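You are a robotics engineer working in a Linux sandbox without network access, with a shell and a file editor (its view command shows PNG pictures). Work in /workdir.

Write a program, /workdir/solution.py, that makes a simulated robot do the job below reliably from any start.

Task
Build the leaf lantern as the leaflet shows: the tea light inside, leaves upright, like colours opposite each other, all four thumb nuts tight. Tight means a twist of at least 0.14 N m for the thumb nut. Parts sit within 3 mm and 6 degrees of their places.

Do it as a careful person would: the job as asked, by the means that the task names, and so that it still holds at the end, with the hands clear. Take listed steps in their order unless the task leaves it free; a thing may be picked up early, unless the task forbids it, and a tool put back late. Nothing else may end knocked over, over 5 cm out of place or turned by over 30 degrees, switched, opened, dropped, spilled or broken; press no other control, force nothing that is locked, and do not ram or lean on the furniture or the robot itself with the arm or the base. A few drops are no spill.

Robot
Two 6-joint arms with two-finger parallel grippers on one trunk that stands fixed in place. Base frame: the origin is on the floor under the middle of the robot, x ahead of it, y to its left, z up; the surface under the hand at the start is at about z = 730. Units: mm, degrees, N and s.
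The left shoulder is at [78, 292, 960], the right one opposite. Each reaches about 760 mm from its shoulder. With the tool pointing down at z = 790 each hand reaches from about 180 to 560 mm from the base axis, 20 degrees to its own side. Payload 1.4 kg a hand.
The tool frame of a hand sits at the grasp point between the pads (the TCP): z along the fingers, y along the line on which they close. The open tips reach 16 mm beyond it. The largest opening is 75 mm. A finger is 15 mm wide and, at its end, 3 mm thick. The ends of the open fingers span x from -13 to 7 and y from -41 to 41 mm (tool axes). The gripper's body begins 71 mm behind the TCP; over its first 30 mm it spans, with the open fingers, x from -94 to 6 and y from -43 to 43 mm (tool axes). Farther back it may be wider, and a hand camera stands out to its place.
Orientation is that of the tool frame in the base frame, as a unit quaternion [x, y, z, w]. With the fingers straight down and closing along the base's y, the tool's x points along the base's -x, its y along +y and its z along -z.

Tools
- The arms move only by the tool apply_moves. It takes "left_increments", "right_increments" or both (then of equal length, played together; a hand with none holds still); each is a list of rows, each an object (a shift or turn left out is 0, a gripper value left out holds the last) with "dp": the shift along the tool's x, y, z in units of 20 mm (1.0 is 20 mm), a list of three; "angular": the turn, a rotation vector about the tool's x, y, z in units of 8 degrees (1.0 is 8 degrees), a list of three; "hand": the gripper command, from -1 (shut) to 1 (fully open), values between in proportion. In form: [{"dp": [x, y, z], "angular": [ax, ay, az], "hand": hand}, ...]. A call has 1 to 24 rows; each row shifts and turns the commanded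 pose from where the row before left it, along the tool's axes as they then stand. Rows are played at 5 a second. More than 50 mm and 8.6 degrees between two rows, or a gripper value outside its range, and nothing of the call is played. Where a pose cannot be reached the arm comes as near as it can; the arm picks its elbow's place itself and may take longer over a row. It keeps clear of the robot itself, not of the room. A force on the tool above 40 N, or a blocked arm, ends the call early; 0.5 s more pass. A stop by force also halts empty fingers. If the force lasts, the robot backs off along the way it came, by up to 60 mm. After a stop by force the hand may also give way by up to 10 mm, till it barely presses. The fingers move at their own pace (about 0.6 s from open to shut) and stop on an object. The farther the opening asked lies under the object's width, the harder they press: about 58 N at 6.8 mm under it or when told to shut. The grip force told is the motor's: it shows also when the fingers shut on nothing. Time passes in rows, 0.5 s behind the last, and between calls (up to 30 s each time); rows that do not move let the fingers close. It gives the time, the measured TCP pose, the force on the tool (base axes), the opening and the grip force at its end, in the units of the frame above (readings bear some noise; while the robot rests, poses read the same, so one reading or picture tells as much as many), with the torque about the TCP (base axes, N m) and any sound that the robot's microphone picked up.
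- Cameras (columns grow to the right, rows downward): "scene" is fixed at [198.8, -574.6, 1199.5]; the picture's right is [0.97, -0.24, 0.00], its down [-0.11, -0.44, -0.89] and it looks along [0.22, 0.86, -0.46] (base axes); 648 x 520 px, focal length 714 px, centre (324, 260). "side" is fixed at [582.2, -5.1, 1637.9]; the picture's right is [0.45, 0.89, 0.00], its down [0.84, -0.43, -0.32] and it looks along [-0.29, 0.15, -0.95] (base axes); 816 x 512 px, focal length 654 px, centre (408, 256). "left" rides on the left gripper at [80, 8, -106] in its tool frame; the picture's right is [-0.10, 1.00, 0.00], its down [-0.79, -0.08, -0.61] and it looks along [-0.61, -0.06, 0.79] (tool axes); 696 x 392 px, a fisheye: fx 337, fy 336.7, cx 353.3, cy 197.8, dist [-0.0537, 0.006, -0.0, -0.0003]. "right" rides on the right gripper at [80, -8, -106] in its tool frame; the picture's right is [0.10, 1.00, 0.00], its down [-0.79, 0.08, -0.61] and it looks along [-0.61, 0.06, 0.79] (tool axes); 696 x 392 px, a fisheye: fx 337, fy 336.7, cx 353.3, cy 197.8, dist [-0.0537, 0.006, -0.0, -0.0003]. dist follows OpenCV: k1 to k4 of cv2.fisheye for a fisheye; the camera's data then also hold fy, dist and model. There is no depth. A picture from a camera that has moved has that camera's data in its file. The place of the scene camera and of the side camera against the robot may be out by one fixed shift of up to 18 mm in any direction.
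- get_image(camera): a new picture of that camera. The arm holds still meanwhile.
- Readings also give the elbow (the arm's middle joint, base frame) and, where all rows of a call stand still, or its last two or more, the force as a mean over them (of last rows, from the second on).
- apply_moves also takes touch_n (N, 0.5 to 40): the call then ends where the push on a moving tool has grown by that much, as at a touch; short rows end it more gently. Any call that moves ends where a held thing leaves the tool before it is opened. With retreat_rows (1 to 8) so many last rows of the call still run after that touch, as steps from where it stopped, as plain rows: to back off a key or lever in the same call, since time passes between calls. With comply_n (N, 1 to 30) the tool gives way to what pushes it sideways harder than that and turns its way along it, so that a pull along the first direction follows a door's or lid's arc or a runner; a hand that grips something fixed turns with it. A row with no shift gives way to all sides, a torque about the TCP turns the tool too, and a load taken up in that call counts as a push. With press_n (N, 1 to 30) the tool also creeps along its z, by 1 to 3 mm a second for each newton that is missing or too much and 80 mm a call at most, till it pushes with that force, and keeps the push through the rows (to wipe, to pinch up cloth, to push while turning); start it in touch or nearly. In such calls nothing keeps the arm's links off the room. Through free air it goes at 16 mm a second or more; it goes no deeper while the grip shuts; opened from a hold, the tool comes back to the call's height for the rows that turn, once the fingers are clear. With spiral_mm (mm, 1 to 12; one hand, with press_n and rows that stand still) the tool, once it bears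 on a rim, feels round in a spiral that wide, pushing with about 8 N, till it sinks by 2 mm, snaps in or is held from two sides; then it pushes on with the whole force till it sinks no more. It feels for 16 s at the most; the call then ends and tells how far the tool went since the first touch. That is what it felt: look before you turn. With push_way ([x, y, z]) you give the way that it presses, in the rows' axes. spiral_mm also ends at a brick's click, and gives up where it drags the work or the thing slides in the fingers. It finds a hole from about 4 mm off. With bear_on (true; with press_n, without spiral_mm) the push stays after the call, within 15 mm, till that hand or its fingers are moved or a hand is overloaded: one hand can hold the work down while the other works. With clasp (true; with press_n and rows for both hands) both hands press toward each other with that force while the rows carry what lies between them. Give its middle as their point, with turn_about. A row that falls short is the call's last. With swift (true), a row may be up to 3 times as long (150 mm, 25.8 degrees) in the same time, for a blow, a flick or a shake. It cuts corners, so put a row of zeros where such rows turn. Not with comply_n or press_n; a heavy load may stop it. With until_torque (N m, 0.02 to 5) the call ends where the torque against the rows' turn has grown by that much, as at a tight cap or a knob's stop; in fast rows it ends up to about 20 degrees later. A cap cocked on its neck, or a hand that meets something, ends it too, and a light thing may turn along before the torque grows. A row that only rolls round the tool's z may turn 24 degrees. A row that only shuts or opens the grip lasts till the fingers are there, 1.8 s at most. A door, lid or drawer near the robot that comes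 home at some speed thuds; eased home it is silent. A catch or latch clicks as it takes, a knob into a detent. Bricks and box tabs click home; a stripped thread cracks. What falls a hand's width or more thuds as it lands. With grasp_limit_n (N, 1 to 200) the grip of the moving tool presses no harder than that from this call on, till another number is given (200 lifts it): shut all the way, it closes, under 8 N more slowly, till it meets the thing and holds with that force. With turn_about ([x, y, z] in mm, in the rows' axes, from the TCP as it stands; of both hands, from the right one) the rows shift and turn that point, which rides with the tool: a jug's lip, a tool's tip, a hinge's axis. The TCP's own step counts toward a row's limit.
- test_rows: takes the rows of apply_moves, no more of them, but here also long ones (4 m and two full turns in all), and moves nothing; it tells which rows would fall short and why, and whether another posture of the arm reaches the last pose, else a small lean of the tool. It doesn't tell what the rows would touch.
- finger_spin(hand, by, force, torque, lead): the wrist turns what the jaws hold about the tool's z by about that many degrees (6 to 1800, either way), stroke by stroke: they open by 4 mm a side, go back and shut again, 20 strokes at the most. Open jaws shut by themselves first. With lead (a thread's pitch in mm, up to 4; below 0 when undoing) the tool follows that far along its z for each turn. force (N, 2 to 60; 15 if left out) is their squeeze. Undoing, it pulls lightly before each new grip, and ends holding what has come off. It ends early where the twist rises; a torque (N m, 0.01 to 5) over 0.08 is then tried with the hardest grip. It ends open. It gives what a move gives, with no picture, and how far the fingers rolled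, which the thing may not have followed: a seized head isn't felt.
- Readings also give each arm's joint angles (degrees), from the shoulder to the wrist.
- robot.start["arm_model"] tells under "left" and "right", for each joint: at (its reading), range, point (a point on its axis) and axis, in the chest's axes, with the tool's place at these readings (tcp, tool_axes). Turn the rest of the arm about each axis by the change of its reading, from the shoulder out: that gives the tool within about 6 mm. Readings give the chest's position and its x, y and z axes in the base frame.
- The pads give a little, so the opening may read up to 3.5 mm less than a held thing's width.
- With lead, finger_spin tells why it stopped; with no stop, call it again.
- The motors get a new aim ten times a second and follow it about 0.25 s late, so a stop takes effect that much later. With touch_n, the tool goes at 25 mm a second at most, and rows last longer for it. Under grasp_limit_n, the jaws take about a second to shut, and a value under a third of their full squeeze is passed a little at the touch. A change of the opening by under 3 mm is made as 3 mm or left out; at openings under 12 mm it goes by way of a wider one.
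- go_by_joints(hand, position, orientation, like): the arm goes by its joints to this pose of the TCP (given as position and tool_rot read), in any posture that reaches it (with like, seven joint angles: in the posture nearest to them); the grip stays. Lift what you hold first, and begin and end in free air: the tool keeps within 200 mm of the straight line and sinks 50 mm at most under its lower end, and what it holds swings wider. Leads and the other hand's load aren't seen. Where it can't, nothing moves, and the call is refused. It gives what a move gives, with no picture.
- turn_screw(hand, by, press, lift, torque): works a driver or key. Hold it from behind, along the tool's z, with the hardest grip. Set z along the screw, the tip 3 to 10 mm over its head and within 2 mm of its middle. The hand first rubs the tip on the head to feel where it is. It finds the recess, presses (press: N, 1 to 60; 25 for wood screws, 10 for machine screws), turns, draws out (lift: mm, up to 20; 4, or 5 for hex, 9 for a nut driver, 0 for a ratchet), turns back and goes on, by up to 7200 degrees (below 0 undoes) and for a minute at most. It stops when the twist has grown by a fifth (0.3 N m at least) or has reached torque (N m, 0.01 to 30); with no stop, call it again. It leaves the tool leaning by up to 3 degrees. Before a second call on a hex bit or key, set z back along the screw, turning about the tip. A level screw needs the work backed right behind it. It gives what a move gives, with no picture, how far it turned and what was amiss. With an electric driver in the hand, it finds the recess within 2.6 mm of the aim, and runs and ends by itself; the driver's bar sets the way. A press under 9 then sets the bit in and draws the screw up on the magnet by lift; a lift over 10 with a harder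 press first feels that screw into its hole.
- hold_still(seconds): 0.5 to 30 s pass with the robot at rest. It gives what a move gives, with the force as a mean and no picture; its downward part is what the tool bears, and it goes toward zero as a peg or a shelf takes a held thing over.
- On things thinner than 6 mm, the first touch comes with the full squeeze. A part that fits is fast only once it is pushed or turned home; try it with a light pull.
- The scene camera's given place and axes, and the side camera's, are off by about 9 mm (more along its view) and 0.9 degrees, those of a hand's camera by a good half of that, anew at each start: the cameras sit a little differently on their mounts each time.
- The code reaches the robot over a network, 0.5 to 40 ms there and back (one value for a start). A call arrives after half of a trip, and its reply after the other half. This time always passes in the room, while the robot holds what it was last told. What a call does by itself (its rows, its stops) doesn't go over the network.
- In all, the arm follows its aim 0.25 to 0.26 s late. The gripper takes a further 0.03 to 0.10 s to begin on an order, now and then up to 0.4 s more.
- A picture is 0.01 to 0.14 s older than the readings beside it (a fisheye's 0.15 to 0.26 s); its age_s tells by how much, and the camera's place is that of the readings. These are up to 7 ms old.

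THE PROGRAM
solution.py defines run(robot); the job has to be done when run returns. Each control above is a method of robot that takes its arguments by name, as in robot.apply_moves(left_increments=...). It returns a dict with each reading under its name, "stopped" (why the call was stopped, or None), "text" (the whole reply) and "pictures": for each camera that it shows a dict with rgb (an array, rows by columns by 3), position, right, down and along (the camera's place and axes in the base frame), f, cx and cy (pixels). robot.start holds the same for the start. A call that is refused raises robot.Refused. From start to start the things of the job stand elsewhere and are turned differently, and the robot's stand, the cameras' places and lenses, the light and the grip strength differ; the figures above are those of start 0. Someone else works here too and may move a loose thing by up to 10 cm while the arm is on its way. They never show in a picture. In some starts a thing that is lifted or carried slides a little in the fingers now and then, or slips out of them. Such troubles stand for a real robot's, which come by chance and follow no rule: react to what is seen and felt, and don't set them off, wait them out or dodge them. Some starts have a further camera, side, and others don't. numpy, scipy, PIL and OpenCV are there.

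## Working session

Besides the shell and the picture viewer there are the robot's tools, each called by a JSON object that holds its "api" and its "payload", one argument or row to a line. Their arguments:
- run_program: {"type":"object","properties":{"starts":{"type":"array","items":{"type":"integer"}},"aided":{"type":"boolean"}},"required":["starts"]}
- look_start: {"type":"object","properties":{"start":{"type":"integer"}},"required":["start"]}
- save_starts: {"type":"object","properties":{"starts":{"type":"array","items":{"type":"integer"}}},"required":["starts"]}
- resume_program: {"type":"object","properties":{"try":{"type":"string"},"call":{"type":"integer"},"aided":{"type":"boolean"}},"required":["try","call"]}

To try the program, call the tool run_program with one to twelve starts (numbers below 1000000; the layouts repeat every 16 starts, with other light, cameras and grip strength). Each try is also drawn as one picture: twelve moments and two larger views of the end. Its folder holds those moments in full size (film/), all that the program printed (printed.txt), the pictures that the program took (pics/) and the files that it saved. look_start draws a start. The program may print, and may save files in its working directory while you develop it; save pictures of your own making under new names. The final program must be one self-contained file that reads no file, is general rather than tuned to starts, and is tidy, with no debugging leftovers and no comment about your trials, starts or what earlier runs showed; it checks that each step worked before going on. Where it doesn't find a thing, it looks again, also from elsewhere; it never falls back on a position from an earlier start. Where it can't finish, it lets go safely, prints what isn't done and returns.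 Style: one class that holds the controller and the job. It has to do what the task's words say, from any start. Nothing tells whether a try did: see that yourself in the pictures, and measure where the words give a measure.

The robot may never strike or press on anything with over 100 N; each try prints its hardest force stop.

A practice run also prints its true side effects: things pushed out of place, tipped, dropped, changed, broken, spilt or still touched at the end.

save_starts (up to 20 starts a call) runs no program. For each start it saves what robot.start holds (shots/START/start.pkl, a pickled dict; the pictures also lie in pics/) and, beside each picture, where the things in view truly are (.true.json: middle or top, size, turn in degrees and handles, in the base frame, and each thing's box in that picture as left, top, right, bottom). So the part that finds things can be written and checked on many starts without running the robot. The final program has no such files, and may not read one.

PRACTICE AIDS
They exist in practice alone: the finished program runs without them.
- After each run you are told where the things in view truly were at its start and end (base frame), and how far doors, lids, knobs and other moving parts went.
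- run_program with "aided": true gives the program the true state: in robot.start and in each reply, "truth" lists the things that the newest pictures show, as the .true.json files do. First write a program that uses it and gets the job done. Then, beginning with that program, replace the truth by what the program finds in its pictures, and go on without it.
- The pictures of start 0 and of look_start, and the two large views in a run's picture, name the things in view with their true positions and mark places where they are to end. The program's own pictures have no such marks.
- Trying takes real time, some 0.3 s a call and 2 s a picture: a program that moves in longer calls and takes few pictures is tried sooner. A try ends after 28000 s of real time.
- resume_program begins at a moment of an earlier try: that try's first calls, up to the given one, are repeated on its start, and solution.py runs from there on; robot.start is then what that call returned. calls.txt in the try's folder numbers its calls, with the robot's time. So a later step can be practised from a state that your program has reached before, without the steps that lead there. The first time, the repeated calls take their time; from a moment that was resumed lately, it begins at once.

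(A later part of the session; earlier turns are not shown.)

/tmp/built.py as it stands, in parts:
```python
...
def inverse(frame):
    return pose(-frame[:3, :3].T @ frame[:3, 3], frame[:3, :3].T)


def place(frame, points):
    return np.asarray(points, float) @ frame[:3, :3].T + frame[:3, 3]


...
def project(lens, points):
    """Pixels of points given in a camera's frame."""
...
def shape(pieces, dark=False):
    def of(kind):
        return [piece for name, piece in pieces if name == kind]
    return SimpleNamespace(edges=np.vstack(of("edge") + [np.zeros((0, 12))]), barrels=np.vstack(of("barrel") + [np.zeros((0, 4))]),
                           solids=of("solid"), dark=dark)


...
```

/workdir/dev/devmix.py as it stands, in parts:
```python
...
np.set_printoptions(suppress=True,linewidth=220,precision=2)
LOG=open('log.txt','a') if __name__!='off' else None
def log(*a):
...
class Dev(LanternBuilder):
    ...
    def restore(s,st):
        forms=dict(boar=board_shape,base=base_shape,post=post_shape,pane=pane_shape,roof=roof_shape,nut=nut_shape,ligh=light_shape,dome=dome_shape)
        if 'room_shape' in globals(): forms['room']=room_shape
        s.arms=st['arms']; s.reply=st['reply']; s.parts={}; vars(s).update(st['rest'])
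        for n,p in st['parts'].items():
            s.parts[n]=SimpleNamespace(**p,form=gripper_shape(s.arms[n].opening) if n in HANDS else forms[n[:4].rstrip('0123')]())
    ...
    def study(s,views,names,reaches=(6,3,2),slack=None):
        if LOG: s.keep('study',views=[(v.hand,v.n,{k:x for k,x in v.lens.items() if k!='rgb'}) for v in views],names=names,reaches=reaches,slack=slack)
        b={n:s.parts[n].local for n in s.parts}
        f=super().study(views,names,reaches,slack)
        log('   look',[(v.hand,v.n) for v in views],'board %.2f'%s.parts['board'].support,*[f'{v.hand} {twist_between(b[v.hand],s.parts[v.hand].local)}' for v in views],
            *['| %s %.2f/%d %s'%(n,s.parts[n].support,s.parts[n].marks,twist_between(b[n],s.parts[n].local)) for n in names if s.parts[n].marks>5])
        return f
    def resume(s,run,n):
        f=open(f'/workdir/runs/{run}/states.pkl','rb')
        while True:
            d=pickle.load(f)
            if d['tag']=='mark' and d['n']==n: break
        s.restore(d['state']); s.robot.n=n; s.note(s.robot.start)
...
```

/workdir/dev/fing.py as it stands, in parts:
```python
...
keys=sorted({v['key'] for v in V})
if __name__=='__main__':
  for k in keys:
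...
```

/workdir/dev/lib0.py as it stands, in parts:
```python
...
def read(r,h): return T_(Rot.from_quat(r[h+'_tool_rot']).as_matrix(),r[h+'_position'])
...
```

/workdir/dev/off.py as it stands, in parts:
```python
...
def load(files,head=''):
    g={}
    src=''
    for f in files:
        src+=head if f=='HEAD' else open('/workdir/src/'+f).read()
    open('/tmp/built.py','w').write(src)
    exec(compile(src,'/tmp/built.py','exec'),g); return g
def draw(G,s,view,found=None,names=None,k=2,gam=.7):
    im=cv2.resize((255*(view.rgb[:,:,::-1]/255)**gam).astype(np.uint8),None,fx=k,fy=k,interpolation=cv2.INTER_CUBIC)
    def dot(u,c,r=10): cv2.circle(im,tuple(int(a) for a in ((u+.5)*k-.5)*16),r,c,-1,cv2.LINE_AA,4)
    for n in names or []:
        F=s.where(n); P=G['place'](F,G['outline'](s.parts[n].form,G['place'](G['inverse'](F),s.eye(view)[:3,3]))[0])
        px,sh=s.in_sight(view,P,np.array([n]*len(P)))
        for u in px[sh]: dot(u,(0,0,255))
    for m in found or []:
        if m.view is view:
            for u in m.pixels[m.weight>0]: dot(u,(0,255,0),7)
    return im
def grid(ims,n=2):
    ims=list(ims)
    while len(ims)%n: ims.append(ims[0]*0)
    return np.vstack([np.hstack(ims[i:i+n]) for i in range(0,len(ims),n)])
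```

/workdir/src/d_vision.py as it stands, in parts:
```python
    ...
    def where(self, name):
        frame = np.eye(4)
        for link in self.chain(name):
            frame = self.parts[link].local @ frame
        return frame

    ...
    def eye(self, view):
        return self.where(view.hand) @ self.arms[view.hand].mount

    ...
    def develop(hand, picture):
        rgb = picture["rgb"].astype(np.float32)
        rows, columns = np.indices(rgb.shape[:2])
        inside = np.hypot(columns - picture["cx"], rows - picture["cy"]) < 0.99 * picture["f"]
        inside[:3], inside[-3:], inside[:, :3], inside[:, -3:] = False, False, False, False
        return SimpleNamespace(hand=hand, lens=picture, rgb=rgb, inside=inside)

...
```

{"api": "run_program", "payload": {
  "starts": [14],
  "aided": true
}}

```text
start 14: the program crashed; ended at 230 s after 258 calls; force stops 3, the hardest at 53 N; side effects: none; picture: runs/008_start14/film.png
truly, at the start (base frame, mm): battery tea light middle [232.0, 106.0, 755.0], turned 138.0 degrees; grooved post middle [300.0, 337.0, 789.0], turned -90.0 degrees; lantern pane middle [344.0, -213.0, 788.0], turned -90.0 degrees; grooved post middle [300.0, 282.0, 789.0], turned -90.0 degrees; lantern pane middle [434.0, -213.0, 788.0], turned -90.0 degrees; grooved post middle [300.0, 227.0, 789.0], turned -90.0 degrees; lantern pane middle [479.0, -213.0, 788.0], turned -90.0 degrees; grooved post middle [300.0, 172.0, 789.0], turned -90.0 degrees; lantern pane middle [389.0, -213.0, 788.0], turned -90.0 degrees; lantern roof middle [422.0, 292.0, 749.0], turned -51.0 degrees; lantern dome middle [222.0, -264.0, 757.0], turned -161.0 degrees; thumb nut middle [298.0, 113.0, 746.0], turned -153.0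 degrees; thumb nut middle [301.0, 30.0, 746.0], turned 122.0 degrees; thumb nut middle [245.0, -8.0, 746.0], turned -90.0 degrees; thumb nut middle [295.0, -86.0, 746.0], turned -167.0 degrees; lantern work board middle [350.0, 22.0, 745.0], turned -90.0 degrees
truly, at the end (base frame, mm): battery tea light middle [404.0, 23.0, 768.0], turned 138.0 degrees; grooved post middle [421.0, 225.0, 754.0], turned -94.0 degrees; lantern pane middle [456.0, 25.0, 800.0], turned -89.0 degrees; grooved post middle [357.0, -28.0, 801.0], turned -89.0 degrees; lantern pane middle [434.0, -213.0, 788.0], turned -90.0 degrees; grooved post middle [456.0, 74.0, 801.0], turned -89.0 degrees; lantern pane middle [479.0, -213.0, 788.0], turned -90.0 degrees; grooved post middle [457.0, -26.0, 801.0], turned -87.0 degrees; lantern pane middle [389.0, -213.0, 788.0], turned -90.0 degrees; lantern roof middle [422.0, 292.0, 749.0], turned -51.0 degrees; lantern dome middle [222.0, -264.0, 757.0], turned -161.0 degrees; thumb nut middle [298.0, 113.0, 746.0], turned -153.0 degrees; thumb nut middle [301.0, 30.0, 746.0], turned 122.0 degrees; thumb nut middle [245.0, -8.0, 746.0], turned -90.0 degrees; thumb nut middle [295.0, -86.0, 746.0], turned -167.0 degrees; lantern base middle [406.0, 23.0, 803.0], turned -89.0 degrees
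mark 28 surveyed
mark 62 light
mark 105 post
mark 137 post
mark 168 post
mark 212 post
mark 213 posts
mark 258 pane
Traceback (most recent call last):
  File "solution.py", line 971, in run
    for k in range(4): do_pane(s,k,k); s.mark('pane')
                       ~~~~~~~^^^^^^^
  File "solution.py", line 962, in do_pane
    t,=best(s,h,[(t,) for t in(15,20,25,10,30,35)],lambda t: tall(s.where(n)@grasp_at(86,0,t),0,35)+tall(seat()@grasp_at(86,0,t),0,118),20,[n])
       ~~~~^^^^^^^^^^^^^^^^^^^^^^^^^^^^^^^^^^^^^^^^^^^^^^^^^^^^^^^^^^^^^^^^^^^^^^^^^^^^^^^^^^^^^^^^^^^^^^^^^^^^^^^^^^^^^^^^^^^^^^^^^^^^^^^^^^^^
  File "solution.py", line 944, in best
    raise Exception('no grasp')
Exception: no grasp
```

```bash
cd /workdir; grep -v -E "^  #|look" $(ls -d runs/*|tail -1)/log.txt | cut -c1-200 | tail -n +10
```

```text
== MARK 28 surveyed
choice (0, 0, 0) 23.000277276323118
grasp err [-0.35 -0.04  0.04 -0.1   0.13 -0.26]
held light 35.1 [ 0.2   0.11 -1.28  0.32  0.5  -0.26]
ALIGNED light [ 0.19  0.09  6.26 -0.06 -0.03 -0.06]
PUSHED light [ 0.16  0.2  -0.84 -0.01  0.03 -0.08] [-0.9, 0.9, 0.7]
SEATED [ 0.34  0.09 -2.13  0.05  0.05 -0.07] [-0.3, 0.3, 0.4]
FREE light [-0.47  0.09 -3.7  -0.11 -0.14 -0.19]
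== MARK 62 light
choice (25,) 15.370629893618116
grasp err [-0.81  0.94  0.84 -0.22  0.18  0.07]
held post0 19.3 [-0.01 -0.38  0.8  -0.47 -0.13 -0.74]
ALIGNED post0 [ -0.2   -0.17 117.86  -0.07  -0.03  -0.13]
PUSHED post0 [ -0.4    0.22 108.59   0.06   0.06  -0.04] [2.5, -1.9, -0.1]
STAGE 85 [-0.43 -0.37 84.71  0.18  0.23 -0.22] [1.2, -2.5, 0.2]
STAGE 50 [ 0.62 -0.59 52.59  0.05 -0.21  0.03] [0.6, 0.0, 0.1]
STAGE 20 [ 0.35  0.06 18.87  0.1  -0.23  0.06] [-2.0, 0.8, 0.3]
STAGE 6 [-0.51  0.14  6.28  0.01  0.45  0.02] [2.2, -0.9, 0.5]
SEATED [-0.47 -0.03 -0.04 -0.14  0.6   0.11] [-1.9, 2.2, 2.8]
FREE post0 [-0.79 -0.22 -1.86 -0.12  0.45  0.33]
== MARK 105 post
choice (15,) 36.93851896059357
grasp err [ 0.06  0.36  0.75 -0.02 -0.14  0.36]
held post1 19.3 [-0.41  0.63  1.49  0.29  0.28  0.46]
ALIGNED post1 [ -0.32  -0.19 117.47  -0.04   0.15   0.12]
PUSHED post1 [ -0.43   0.29 108.06   0.22   0.16   0.11] [2.2, -1.2, 0.3]
STAGE 85 [ 0.3  -0.13 85.51  0.12 -0.03  0.02] [-1.1, 0.9, 0.5]
STAGE 50 [-0.29 -0.53 50.2  -0.04 -0.18 -0.02] [0.8, 0.3, 0.3]
STAGE 20 [ 0.06 -0.57 21.66 -0.05 -0.18  0.  ] [-0.6, 0.5, 0.8]
STAGE 6 [-1.94 -0.13  5.55  0.21  1.2  -0.19] [-0.1, 0.5, 0.8]
SEATED [-1.06 -0.26  0.32 -0.1   0.12  0.03] [0.5, -0.6, 5.4]
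FREE post1 [-0.72 -0.38  0.49 -0.02  0.21 -0.3 ]
== MARK 137 post
choice (15,) 44.63975401905071
grasp err [ 0.16  0.18 -0.17  0.07  0.21  0.24]
held post2 19.3 [ 0.01 -0.12  0.64 -0.26  0.09  0.06]
ALIGNED post2 [  0.14  -0.08 116.38   0.21  -0.01   0.39]
PUSHED post2 [  0.68  -0.24 109.27   0.09  -0.07   0.29] [0.2, -1.3, 0.3]
STAGE 85 [ 0.12  0.25 84.53  0.06 -0.21 -0.11] [0.7, -0.5, -0.3]
STAGE 50 [-0.42 -0.39 52.02  0.05  0.14 -0.09] [-0.3, 0.4, 0.6]
STAGE 20 [-0.33 -0.5  19.82 -0.13 -0.05 -0.01] [-0.5, 0.7, 1.0]
STAGE 6 [-1.93 -0.36  5.66  0.01  1.06 -0.03] [0.3, -0.6, -0.3]
SEATED [-0.9   0.22 -0.07  0.03  0.21  0.23] [1.6, -3.3, 6.3]
FREE post2 [-0.41  0.04  0.29  0.06  0.16 -0.02]
== MARK 168 post
choice (15,) 97.93264287613817
grasp err [-0.35  1.06 -0.15  0.06 -0.51 -0.11]
held post3 19.3 [-2.02 -0.54  0.86 -0.62  1.18  0.28]
ALIGNED post3 [ -1.24  -1.06 117.77   0.17   0.4    0.04]
PUSHED post3 [ -1.85  -0.85 109.63   0.2    0.63   0.08] [1.1, -0.7, -0.5]
STAGE 85 [-0.45 -0.63 85.39 -0.04 -0.13 -0.31] [-0.2, 0.4, 0.8]
STAGE 50 [ 0.44 -0.66 55.15 -0.14 -0.15 -0.47] [-1.0, 0.0, 13.5]
STAGE 20 [ 0.23 -0.23 54.91 -0.47 -0.89 -0.68] [-1.7, 0.9, 15.0]
STAGE 6 [ 0.41 -0.29 54.99 -0.61 -1.12 -0.83] [-3.4, 2.5, 17.1]
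SEATED [ 0.74 -0.18 55.01 -0.78 -1.44 -1.03] [-1.9, 0.9, 16.0]
FREE post3 [ 1.42 -0.71 56.49 -1.18 -1.75 -1.41]
== MARK 212 post
== MARK 213 posts
choice (25,) 6.215054227349867
grasp err [-0.37  0.91 -0.01 -0.19 -0.05 -0.07]
held pane0 2.1 [ 0.44 -0.06  0.67 -0.02 -0.45 -0.05]
ALIGNED pane0 [ -1.19   1.04 101.28   0.24   0.4   -0.1 ]
PUSHED pane0 [-1.17  0.67 94.33  0.13  0.41 -0.01] [2.6, 1.6, 0.8]
STAGE 75 [ 0.17  0.04 74.94  0.11  0.19  0.03] [1.9, 1.5, 1.3]
STAGE 40 [ 0.19  0.66 39.03 -0.09  0.02 -0.09] [0.7, 0.2, -0.8]
STAGE 15 [ 0.37 -0.16 17.64 -0.24 -0.11 -0.21] [0.4, -0.4, -0.1]
STAGE 6 [ 0.41 -0.15  6.35 -0.13 -0.19  0.09] [-0.6, -0.3, 1.1]
SEATED [-0.26 -0.03 -0.18  0.37  0.55 -0.3 ] [0.0, -0.5, 1.9]
FREE pane0 [ 1.38  0.05 -1.54  0.35 -0.03  0.35]
== MARK 258 pane
```

```bash
cd /workdir; awk '/MARK 168/,/MARK 212/' runs/008_start14/log.txt | cut -c1-300 | head -42; sed -n 175,186p runs/008_start14/calls.txt | cut -c1-300
```

```text
== MARK 168 post
choice (15,) 97.93264287613817
  #169 apply_moves left 19 {} t 157.1 w 36.3 F [-0.7, 0.9, 1.3] T [-0.01, 0.01, -0.02]  
   look [('left', 170)] board 0.99 left [-0.74 -0.95 -0.15  0.2  -0.13  0.06] | post3 0.79/81 [-0.17 -0.03 -0.    0.12 -0.   -0.3 ]
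  #171 apply_moves left 3 {} t 158.3 w 36.3 F [-0.9, 0.0, 0.8] T [-0.01, 0.03, -0.01]  
   look [('left', 172)] board 0.95 left [-0.25  0.05 -0.12  0.02 -0.04  0.04] | post3 0.81/88 [-0.   -0.12  0.   -0.09 -0.03  0.07]
  #173 apply_moves left 2 {} t 159.3 w 36.3 F [0.2, -1.1, 0.9] T [-0.01, 0.03, 0.01]  
   look [('left', 174)] board 0.95 left [-0.13 -0.53 -0.15  0.12 -0.02  0.1 ] | post3 0.87/54 [ 0.29  0.05  0.   -0.    0.08 -0.1 ]
grasp err [-0.35  1.06 -0.15  0.06 -0.51 -0.11]
  #175 apply_moves left 1 {} t 160.2 w 19.3 F [-0.2, -1.0, 0.8] T [0.0, -0.02, 0.0]  
   look [('left', 176)] board 0.81 left [ 0.14  0.28  0.13 -0.06  0.03 -0.08] | post3 0.64/88 [ 0.09  0.56  0.01 -0.25  0.06  0.61]
  #177 apply_moves left 3 {} t 161.4 w 19.3 F [0.2, -0.1, -0.9] T [0.03, 0.0, -0.02]  
   look [('left', 178)] board 0.96 left [ 0.13 -0.03  0.02 -0.01  0.05 -0.01] | post3 0.84/97 [-1.79 -0.54  0.4  -0.46  0.65 -0.37]
held post3 19.3 [-2.02 -0.54  0.86 -0.62  1.18  0.28]
  #179 apply_moves left 16 {} t 163.8 w 0.0 F [-1.9, 1.2, -0.3] T [-0.04, -0.04, -0.05] stopped in row 9 (left hand): the held thing left the tool; the commanded pose is now the measured one {'heard': 'thud'}
   look [('left', 180)] board 0.98 left [-0.12  1.2  -0.27 -0.12  0.01 -0.05] | post3 0.28/64 [ 0.88  0.44  0.04  0.07 -0.71 -0.31] | base 0.77/153 [ 0.07 -0.76 -0.    0.    0.   -0.  ]
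  #181 apply_moves left 5 {} t 165.4 w 0.0 F [-1.0, 0.9, -0.9] T [-0.04, -0.01, -0.02]  
   look [('left', 182)] board 0.98 left [ 0.1  -0.33  0.07  0.03 -0.02  0.02] | post3 0.34/64 [ 0.42 -0.21  0.03  0.09 -0.25  0.18] | base 0.82/133 [ 0.1   0.68  0.   -0.    0.   -0.09]
  #183 apply_moves left 2 {} t 166.4 w 0.0 F [-0.6, 0.2, -0.4] T [0.0, 0.01, 0.03]  
  #184 apply_moves left 2 {} t 167.3 w 0.0 F [-0.7, 1.7, -0.9] T [0.02, -0.04, 0.04]  
  #185 apply_moves left 2 {} t 168.3 w 0.0 F [-1.8, 0.6, -1.1] T [-0.01, 0.03, 0.03]  
   look [('left', 186)] board 0.99 left [-0.31  0.67  0.18 -0.07  0.01 -0.12] | post3 0.20/64 [ 0.27 -0.27  0.01 -0.13 -0.13  0.12] | base 0.78/132 [-0.1  -0.02  0.   -0.    0.   -0.06]
  #187 apply_moves left 2 {} t 169.3 w 0.0 F [-1.5, 1.1, -2.1] T [0.05, 0.02, 0.04]  
  #188 apply_moves left 2 {} t 170.2 w 0.0 F [0.6, 0.7, -0.5] T [0.01, 0.0, 0.02]  
  #189 apply_moves left 2 {} t 171.1 w 0.0 F [0.3, 0.9, -0.4] T [0.04, 0.02, 0.04]  
  #190 apply_moves left 2 {} t 172.1 w 0.0 F [-0.3, 1.3, -0.3] T [0.02, -0.02, 0.01]  
   look [('left', 191)] board 0.99 left [-0.53  0.74  0.03 -0.06 -0.02 -0.12] | post3 0.22/66 [-0.11 -0.45  0.02 -0.1   0.11  0.25] | base 0.82/135 [-0.07  0.09  0.    0.    0.    0.1 ]
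  #192 apply_moves left 2 {} t 173.1 w 0.0 F [-0.9, 1.0, -0.7] T [0.0, 0.02, 0.0]  
  #193 apply_moves left 2 {} t 174.0 w 0.0 F [0.6, -1.0, 0.4] T [-0.01, 0.01, -0.02]  
  #194 apply_moves left 2 {} t 174.9 w 0.0 F [-1.1, 0.2, -0.5] T [0.0, 0.03, -0.03]  
  #195 apply_moves left 2 {} t 175.8 w 0.0 F [2.1, -2.5, -0.3] T [0.02, 0.0, 0.01]  
  #196 apply_moves left 2 {} t 176.8 w 0.0 F [1.0, -1.1, -0.7] T [0.04, 0.0, 0.02]  
   look [('left', 197)] board 0.99 left [ 0.8  -0.74 -0.01  0.02  0.04  0.18] | post3 0.43/66 [-0.37  0.02 -0.02  0.12  0.31  0.06] | base 0.86/135 [ 0.15  0.03  0.   -0.    0.   -0.16]
ALIGNED post3 [ -1.24  -1.06 117.77   0.17   0.4    0.04]
  #198 apply_moves left 4 {} t 178.2 w 0.0 F [1.1, -0.7, -0.5] T [0.02, -0.02, 0.0]  
   look [('left', 199)] board 0.98 left [-0.5   0.37 -0.07 -0.04 -0.07 -0.07] | post3 0.46/66 [-0.4   0.04  0.07  0.11  0.33  0.02] | base 0.87/140 [-0.05 -0.02 -0.   -0.    0.   -0.05]
PUSHED post3 [ -1.85  -0.85 109.63   0.2    0.63   0.08] [1.1, -0.7, -0.5]
  #200 apply_moves left 5 {} t 179.8 w 0.0 F [-0.2, 0.4, 0.8] T [-0.03, 0.01, 0.01]  
   look [('left', 201)] board 0.99 left [ 0.43 -0.41 -0.16  0.06  0.06  0.03] | post3 0.34/66 [ 0.04  0.5   0.02  0.19 -0.04 -0.24] | base 0.86/149 [ 0.2  -0.03 -0.    0.    0.    0.15]
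STAGE 85 [-0.45 -0.63 85.39 -0.04 -0.13 -0.31] [-0.2, 0.4, 0.8]
  #202 apply_moves left 6 {} t 181.6 w 0.0 F [-1.0, 0.0, 13.5] T [0.02, 0.05, 0.05]  
   look [('left', 203)] board 0.98 left [-0.4  -0.55 -0.78  0.1  -0.1   0.  ] | post3 0.34/66 [-0.14  0.25 -0.04  0.08  0.11 -0.12] | base 0.95/161 [-0.11 -0.02 -0.    0.    0.    0.01]
175 160.2 s apply_moves
176 160.3 s get_image
177 161.4 s apply_moves
178 161.5 s get_image
179 163.8 s apply_moves
180 163.8 s get_image
181 165.4 s apply_moves
182 165.4 s get_image
183 166.4 s apply_moves
184 167.3 s apply_moves
185 168.3 s apply_moves
186 168.3 s get_image
```

View /workdir/runs/008_start14/film.png

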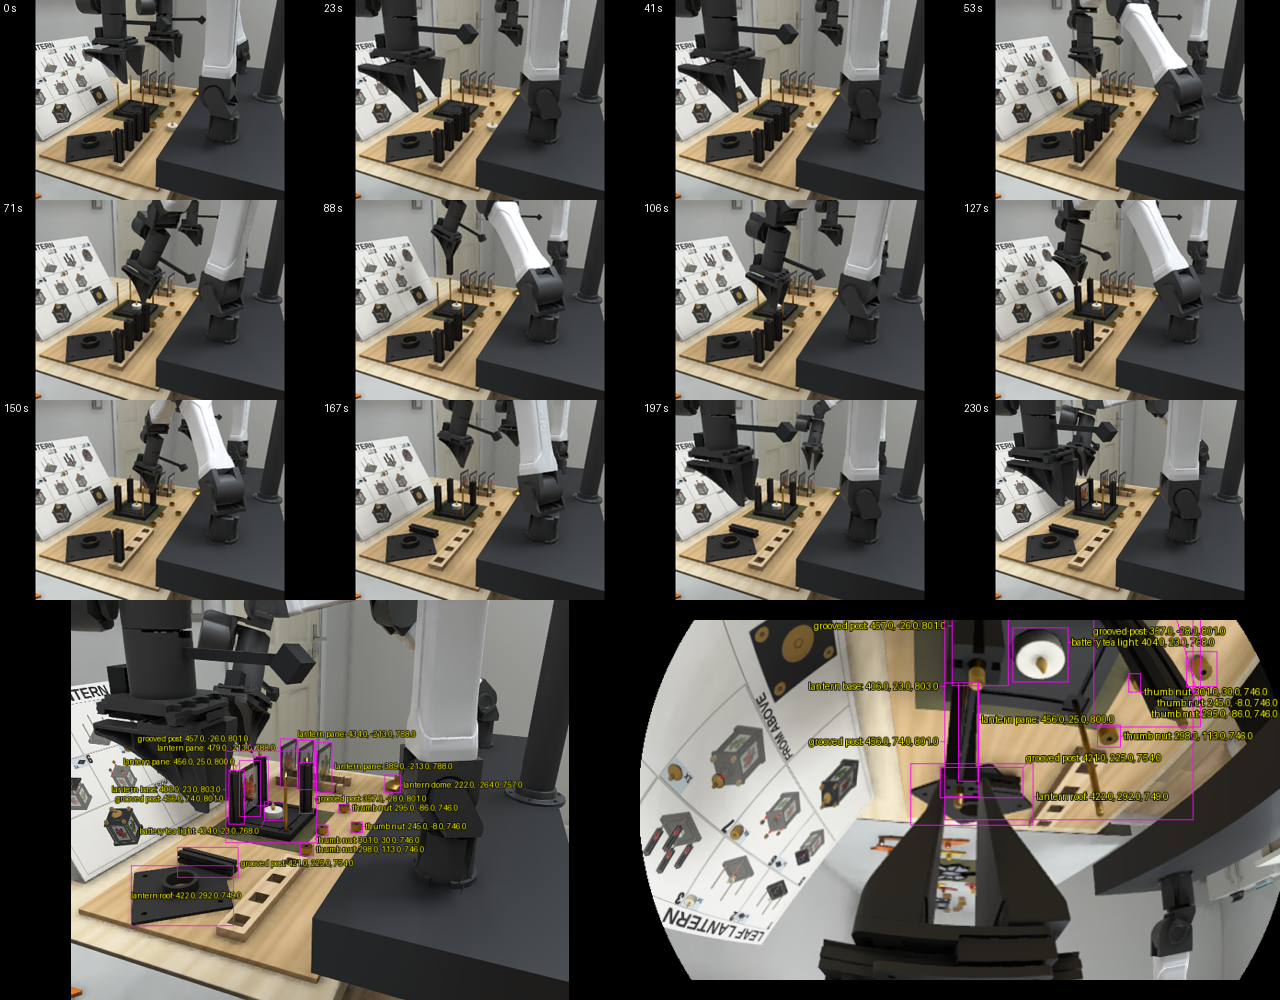

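```bash
cd /workdir/dev; cat > rp.py <<'EOF'
"""replay looks: rp.py RUN OUT n[,zoom[,name]] ..."""
from off import *
import types
def build():
    src=''.join(open(f).read() for f in sorted(glob.glob('/workdir/src/[a-y]*.py')))+open('/workdir/dev/devmix.py').read()
    open('/tmp/built.py','w').write(src); g={'__name__':'off'}; exec(compile(src,'/tmp/built.py','exec'),g); return g
G=build(); globals().update({k:v for k,v in G.items() if k[0]!='_' and k not in('log',)})
def rundir(run): return sorted(glob.glob(f'/workdir/runs/{run}*'))[-1]
def entries(run):
    f=open(rundir(run)+'/states.pkl','rb')
    while True:
        try: yield pickle.load(f)
        except (EOFError,pickle.UnpicklingError): return
def revive(run,d):
    s=Dev.__new__(Dev); s.restore(d['state']); views=[]
    for h,n,lens in d.get('views',[]):
        fn=glob.glob(f'{rundir(run)}/pics/*{n-d["state"]["rest"].get("n0",0):03d}_{h}.png')
        v=s.develop(h,dict(lens,rgb=cv2.imread(sorted(fn,key=len)[0])[:,:,::-1])); v.n=n; views.append(v)
    return s,views
def crop(s,v,found,names,k,centre=None,size=(700,440),gam=.6):
    im=draw(G,s,v,found,names,k,gam)
    if centre is None: return im
    u=(project(v.lens,place(inverse(s.eye(v)),centre))+.5)*k
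    return cv2.getRectSubPix(im,size,(float(u[0]),float(u[1])))
if __name__=='__main__':
    run=sys.argv[1]; ims=[]; E={}
    for d in entries(run):
        for v in d.get('views',[]): E[v[1]]=d
    for a in sys.argv[3:]:
        a=a.split(','); n=min(k for k in E if k>=int(a[0])); d=E[n]; s,views=revive(run,d)
        f=s.study(views,d['names'],d['reaches'],d['slack']); v=[v for v in views if v.n==n][0]
        k=float(a[1]) if len(a)>1 else 1
        c=place(s.where(a[2]),[0,0,float(a[3]) if len(a)>3 else 10]) if len(a)>2 else None
        im=crop(s,v,f if k>1.5 else None,[] if len(a)>4 else ['board']+d['names'],k,c)
        if c is None: im=cv2.resize(im,(700,440)) if k==1 else im
        cv2.putText(im,str(n),(5,25),0,.8,(0,0,255),2); ims.append(im)
    cv2.imwrite(sys.argv[2],grid(ims,2 if ims[0].shape[1]<800 else 1))
EOF
sed -i "s/px,sh=s.in_sight(view,P,np.array(\[n\]\*len(P)))/px,sh=s.in_sight(view,P)/" off.py
python rp.py 008 ../v/a.png 32,5,light 40,4,light 55,4,light 100,2.5,post0,50 222,2.5,pane0,60 236,2.5,pane0,30
```

```text
Traceback (most recent call last):
  File "/workdir/dev/rp.py", line 30, in <module>
    a=a.split(','); n=min(k for k in E if k>=int(a[0])); d=E[n]; s,views=revive(run,d)
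                                                                         ~~~~~~^^^^^^^
  File "/workdir/dev/rp.py", line 18, in revive
    v=s.develop(h,dict(lens,rgb=cv2.imread(sorted(fn,key=len)[0])[:,:,::-1])); v.n=n; views.append(v)
                                           ~~~~~~~~~~~~~~~~~~^^^
IndexError: list index out of range
```

View /workdir/v/a.png

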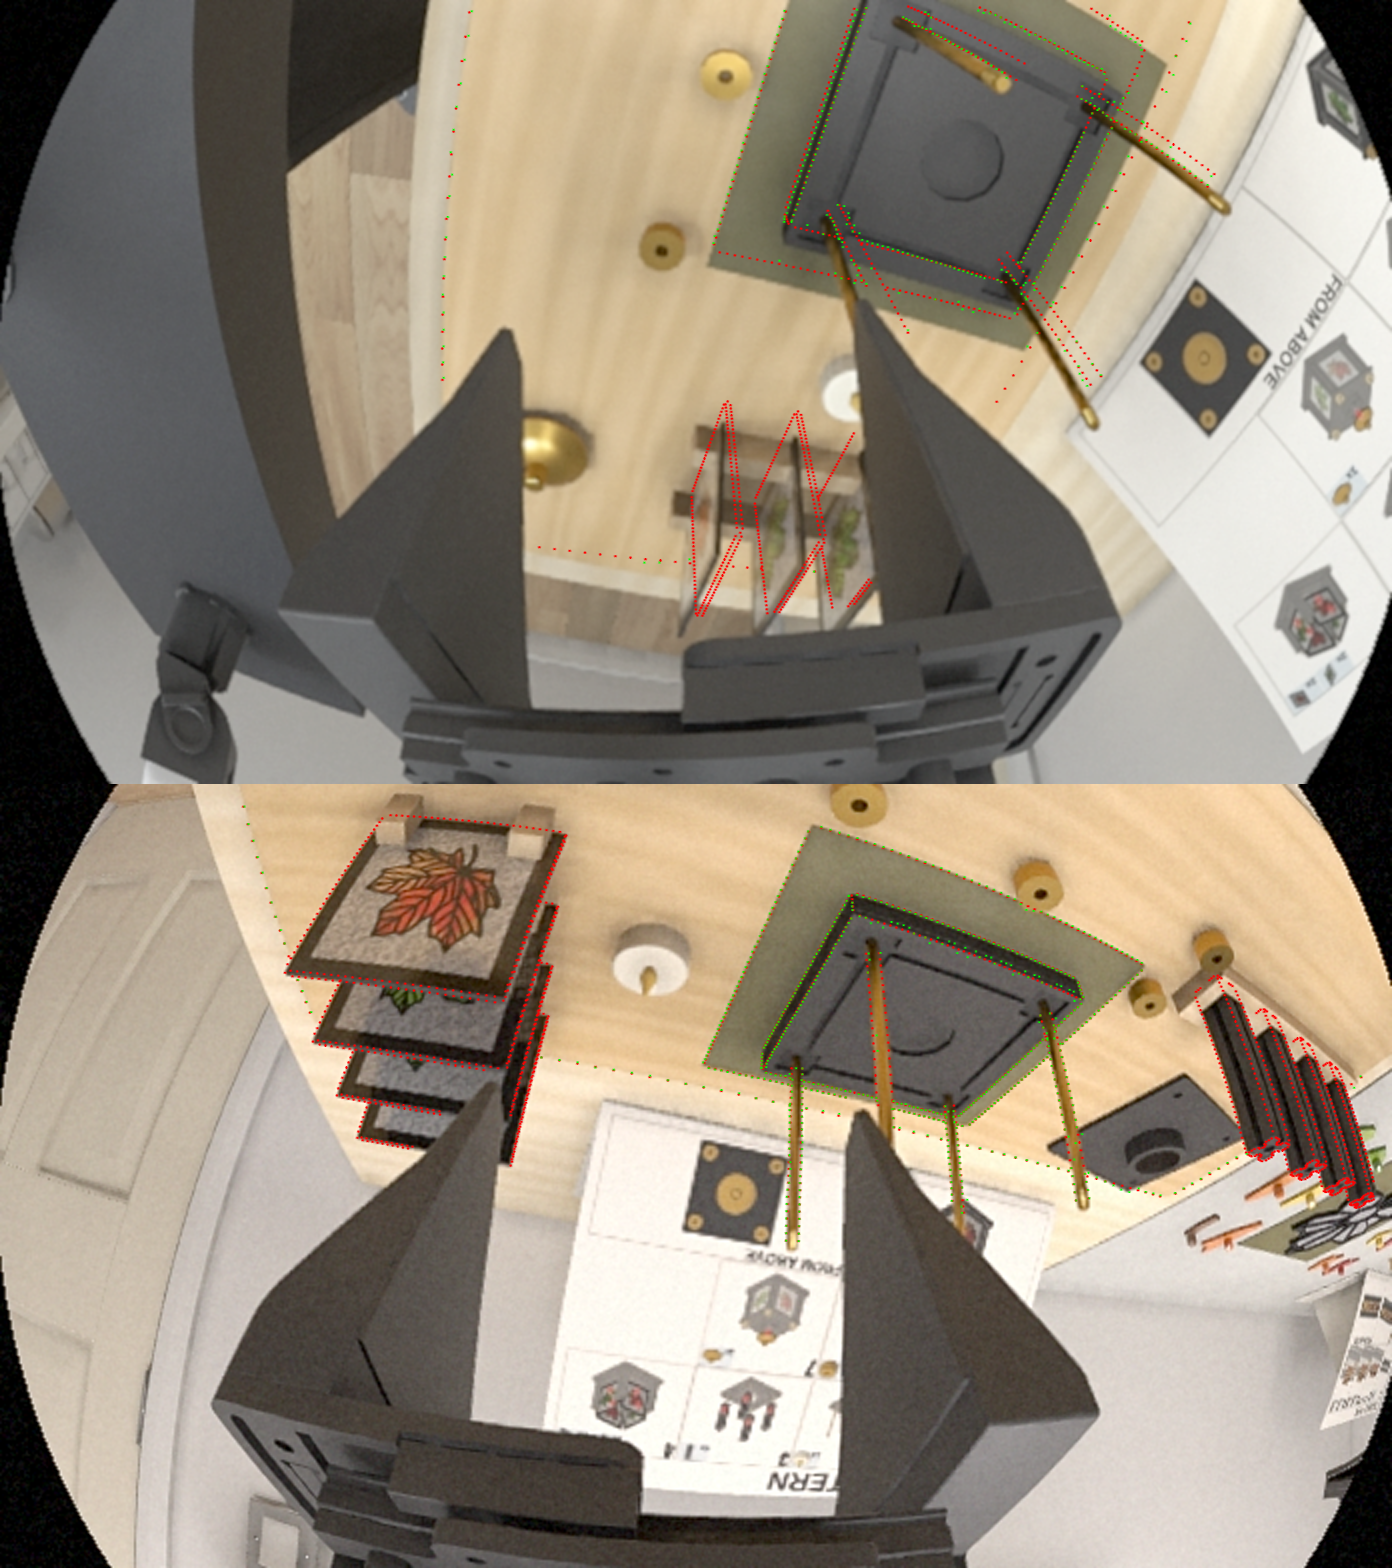

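```bash
cd /workdir; ls -la . src dev runs; wc -l src/* dev/*.py
```

```text
.:
total 96
drwxr-xr-x 10 agent agent  4096 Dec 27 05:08 .
drwxr-xr-x 22 root  root   4096 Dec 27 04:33 ..
drwxr-xr-x  2 agent agent  4096 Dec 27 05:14 __pycache__
drwxr-xr-x  2 agent agent  4096 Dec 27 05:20 dev
drwxr-xr-x  2 agent agent  4096 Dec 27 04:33 pics
drwxr-xr-x 12 agent agent  4096 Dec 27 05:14 runs
drwxr-xr-x 18 agent agent  4096 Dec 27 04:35 shots
-rw-r--r--  1 agent agent 50098 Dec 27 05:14 solution.py
drwxr-xr-x  2 agent agent  4096 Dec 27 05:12 src
drwxr-xr-x  3 agent agent  4096 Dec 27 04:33 start0
drwxr-xr-x  2 agent agent  4096 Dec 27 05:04 v

dev:
total 152120
drwxr-xr-x  2 agent agent      4096 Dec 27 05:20 .
drwxr-xr-x 10 agent agent      4096 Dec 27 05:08 ..
-rw-r--r--  1 agent agent      1557 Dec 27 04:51 aik.py
-rw-r--r--  1 agent agent     13327 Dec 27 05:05 arm.pkl
-rw-r--r--  1 agent agent      2663 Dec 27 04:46 ba0.py
-rw-r--r--  1 agent agent 155608979 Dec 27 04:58 ba1.pkl
-rw-r--r--  1 agent agent      4066 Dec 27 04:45 ba1.py
-rw-r--r--  1 agent agent      5663 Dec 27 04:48 ba2.py
-rw-r--r--  1 agent agent       557 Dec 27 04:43 crop.py
-rw-r--r--  1 agent agent      3097 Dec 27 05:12 devmix.py
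-rw-r--r--  1 agent agent      1287 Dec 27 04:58 edge0.py
-rw-r--r--  1 agent agent      1450 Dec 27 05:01 fing.py
-rw-r--r--  1 agent agent      2935 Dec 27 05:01 fing2.py
-rw-r--r--  1 agent agent      1024 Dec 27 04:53 ik_part.py
-rw-r--r--  1 agent agent      3358 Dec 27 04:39 lib0.py
-rwxr-xr-x  1 agent agent       256 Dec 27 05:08 mk.sh
-rw-r--r--  1 agent agent       415 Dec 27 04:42 mont.py
-rw-r--r--  1 agent agent      1183 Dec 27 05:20 off.py
-rw-r--r--  1 agent agent      1971 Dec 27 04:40 p1.py
-rw-r--r--  1 agent agent      2124 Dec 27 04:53 p2.py
-rw-r--r--  1 agent agent       602 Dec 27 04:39 reach.py
-rw-r--r--  1 agent agent      1186 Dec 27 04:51 reach2.py
-rw-r--r--  1 agent agent      2029 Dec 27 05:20 rp.py
-rw-r--r--  1 agent agent       500 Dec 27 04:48 show1.py
-rw-r--r--  1 agent agent       825 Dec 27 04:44 t1.py
-rw-r--r--  1 agent agent      3087 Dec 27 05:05 t2.py
-rw-r--r--  1 agent agent       585 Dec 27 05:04 t3.py
-rw-r--r--  1 agent agent      2031 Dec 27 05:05 t4.py
-rw-r--r--  1 agent agent       320 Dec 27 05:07 t5.py
-rw-r--r--  1 agent agent      1486 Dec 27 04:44 vis0.py
-rw-r--r--  1 agent agent      3258 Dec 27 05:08 x1.py
-rw-r--r--  1 agent agent      1133 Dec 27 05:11 x2.py
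-rw-r--r--  1 agent agent       320 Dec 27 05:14 x3.py
-rw-r--r--  1 agent agent      5508 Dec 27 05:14 xlib.py

runs:
total 48
drwxr-xr-x 12 agent agent 4096 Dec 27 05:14 .
drwxr-xr-x 10 agent agent 4096 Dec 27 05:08 ..
drwxr-xr-x  4 agent agent 4096 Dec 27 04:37 002_start0
drwxr-xr-x  4 agent agent 4096 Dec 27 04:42 003_start0
drwxr-xr-x  4 agent agent 4096 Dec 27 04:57 004_start14
drwxr-xr-x  4 agent agent 4096 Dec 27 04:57 004_start3
drwxr-xr-x  4 agent agent 4096 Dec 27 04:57 004_start6
drwxr-xr-x  4 agent agent 4096 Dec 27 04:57 004_start9
drwxr-xr-x  4 agent agent 4096 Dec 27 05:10 005_start6
drwxr-xr-x  3 agent agent 4096 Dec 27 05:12 006_start6
drwxr-xr-x  3 agent agent 4096 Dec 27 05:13 007_start6
drwxr-xr-x  4 agent agent 4096 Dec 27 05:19 008_start14

src:
total 60
drwxr-xr-x  2 agent agent 4096 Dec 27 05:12 .
drwxr-xr-x 10 agent agent 4096 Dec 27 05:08 ..
-rw-r--r--  1 agent agent 8712 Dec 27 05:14 a_geometry.py
-rw-r--r--  1 agent agent 4035 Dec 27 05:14 b1_kit.py
-rw-r--r--  1 agent agent 2093 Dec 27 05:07 b2_arm.py
-rw-r--r--  1 agent agent 9924 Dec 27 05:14 c_class.py
-rw-r--r--  1 agent agent 9816 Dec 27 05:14 d_vision.py
-rw-r--r--  1 agent agent 3954 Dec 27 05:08 e_find.py
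-rw-r--r--  1 agent agent 2639 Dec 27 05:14 f_survey.py
  225 src/a_geometry.py
   95 src/b1_kit.py
   36 src/b2_arm.py
  183 src/c_class.py
  177 src/d_vision.py
   61 src/e_find.py
   50 src/f_survey.py
   29 dev/aik.py
   32 dev/ba0.py
   78 dev/ba1.py
  103 dev/ba2.py
   12 dev/crop.py
   50 dev/devmix.py
   26 dev/edge0.py
   21 dev/fing.py
   46 dev/fing2.py
   17 dev/ik_part.py
   70 dev/lib0.py
   10 dev/mont.py
   26 dev/off.py
   37 dev/p1.py
   36 dev/p2.py
   14 dev/reach.py
   18 dev/reach2.py
   37 dev/rp.py
    9 dev/show1.py
   12 dev/t1.py
   45 dev/t2.py
    9 dev/t3.py
   33 dev/t4.py
    5 dev/t5.py
   29 dev/vis0.py
   56 dev/x1.py
   19 dev/x2.py
    8 dev/x3.py
   87 dev/xlib.py
 1801 total
```

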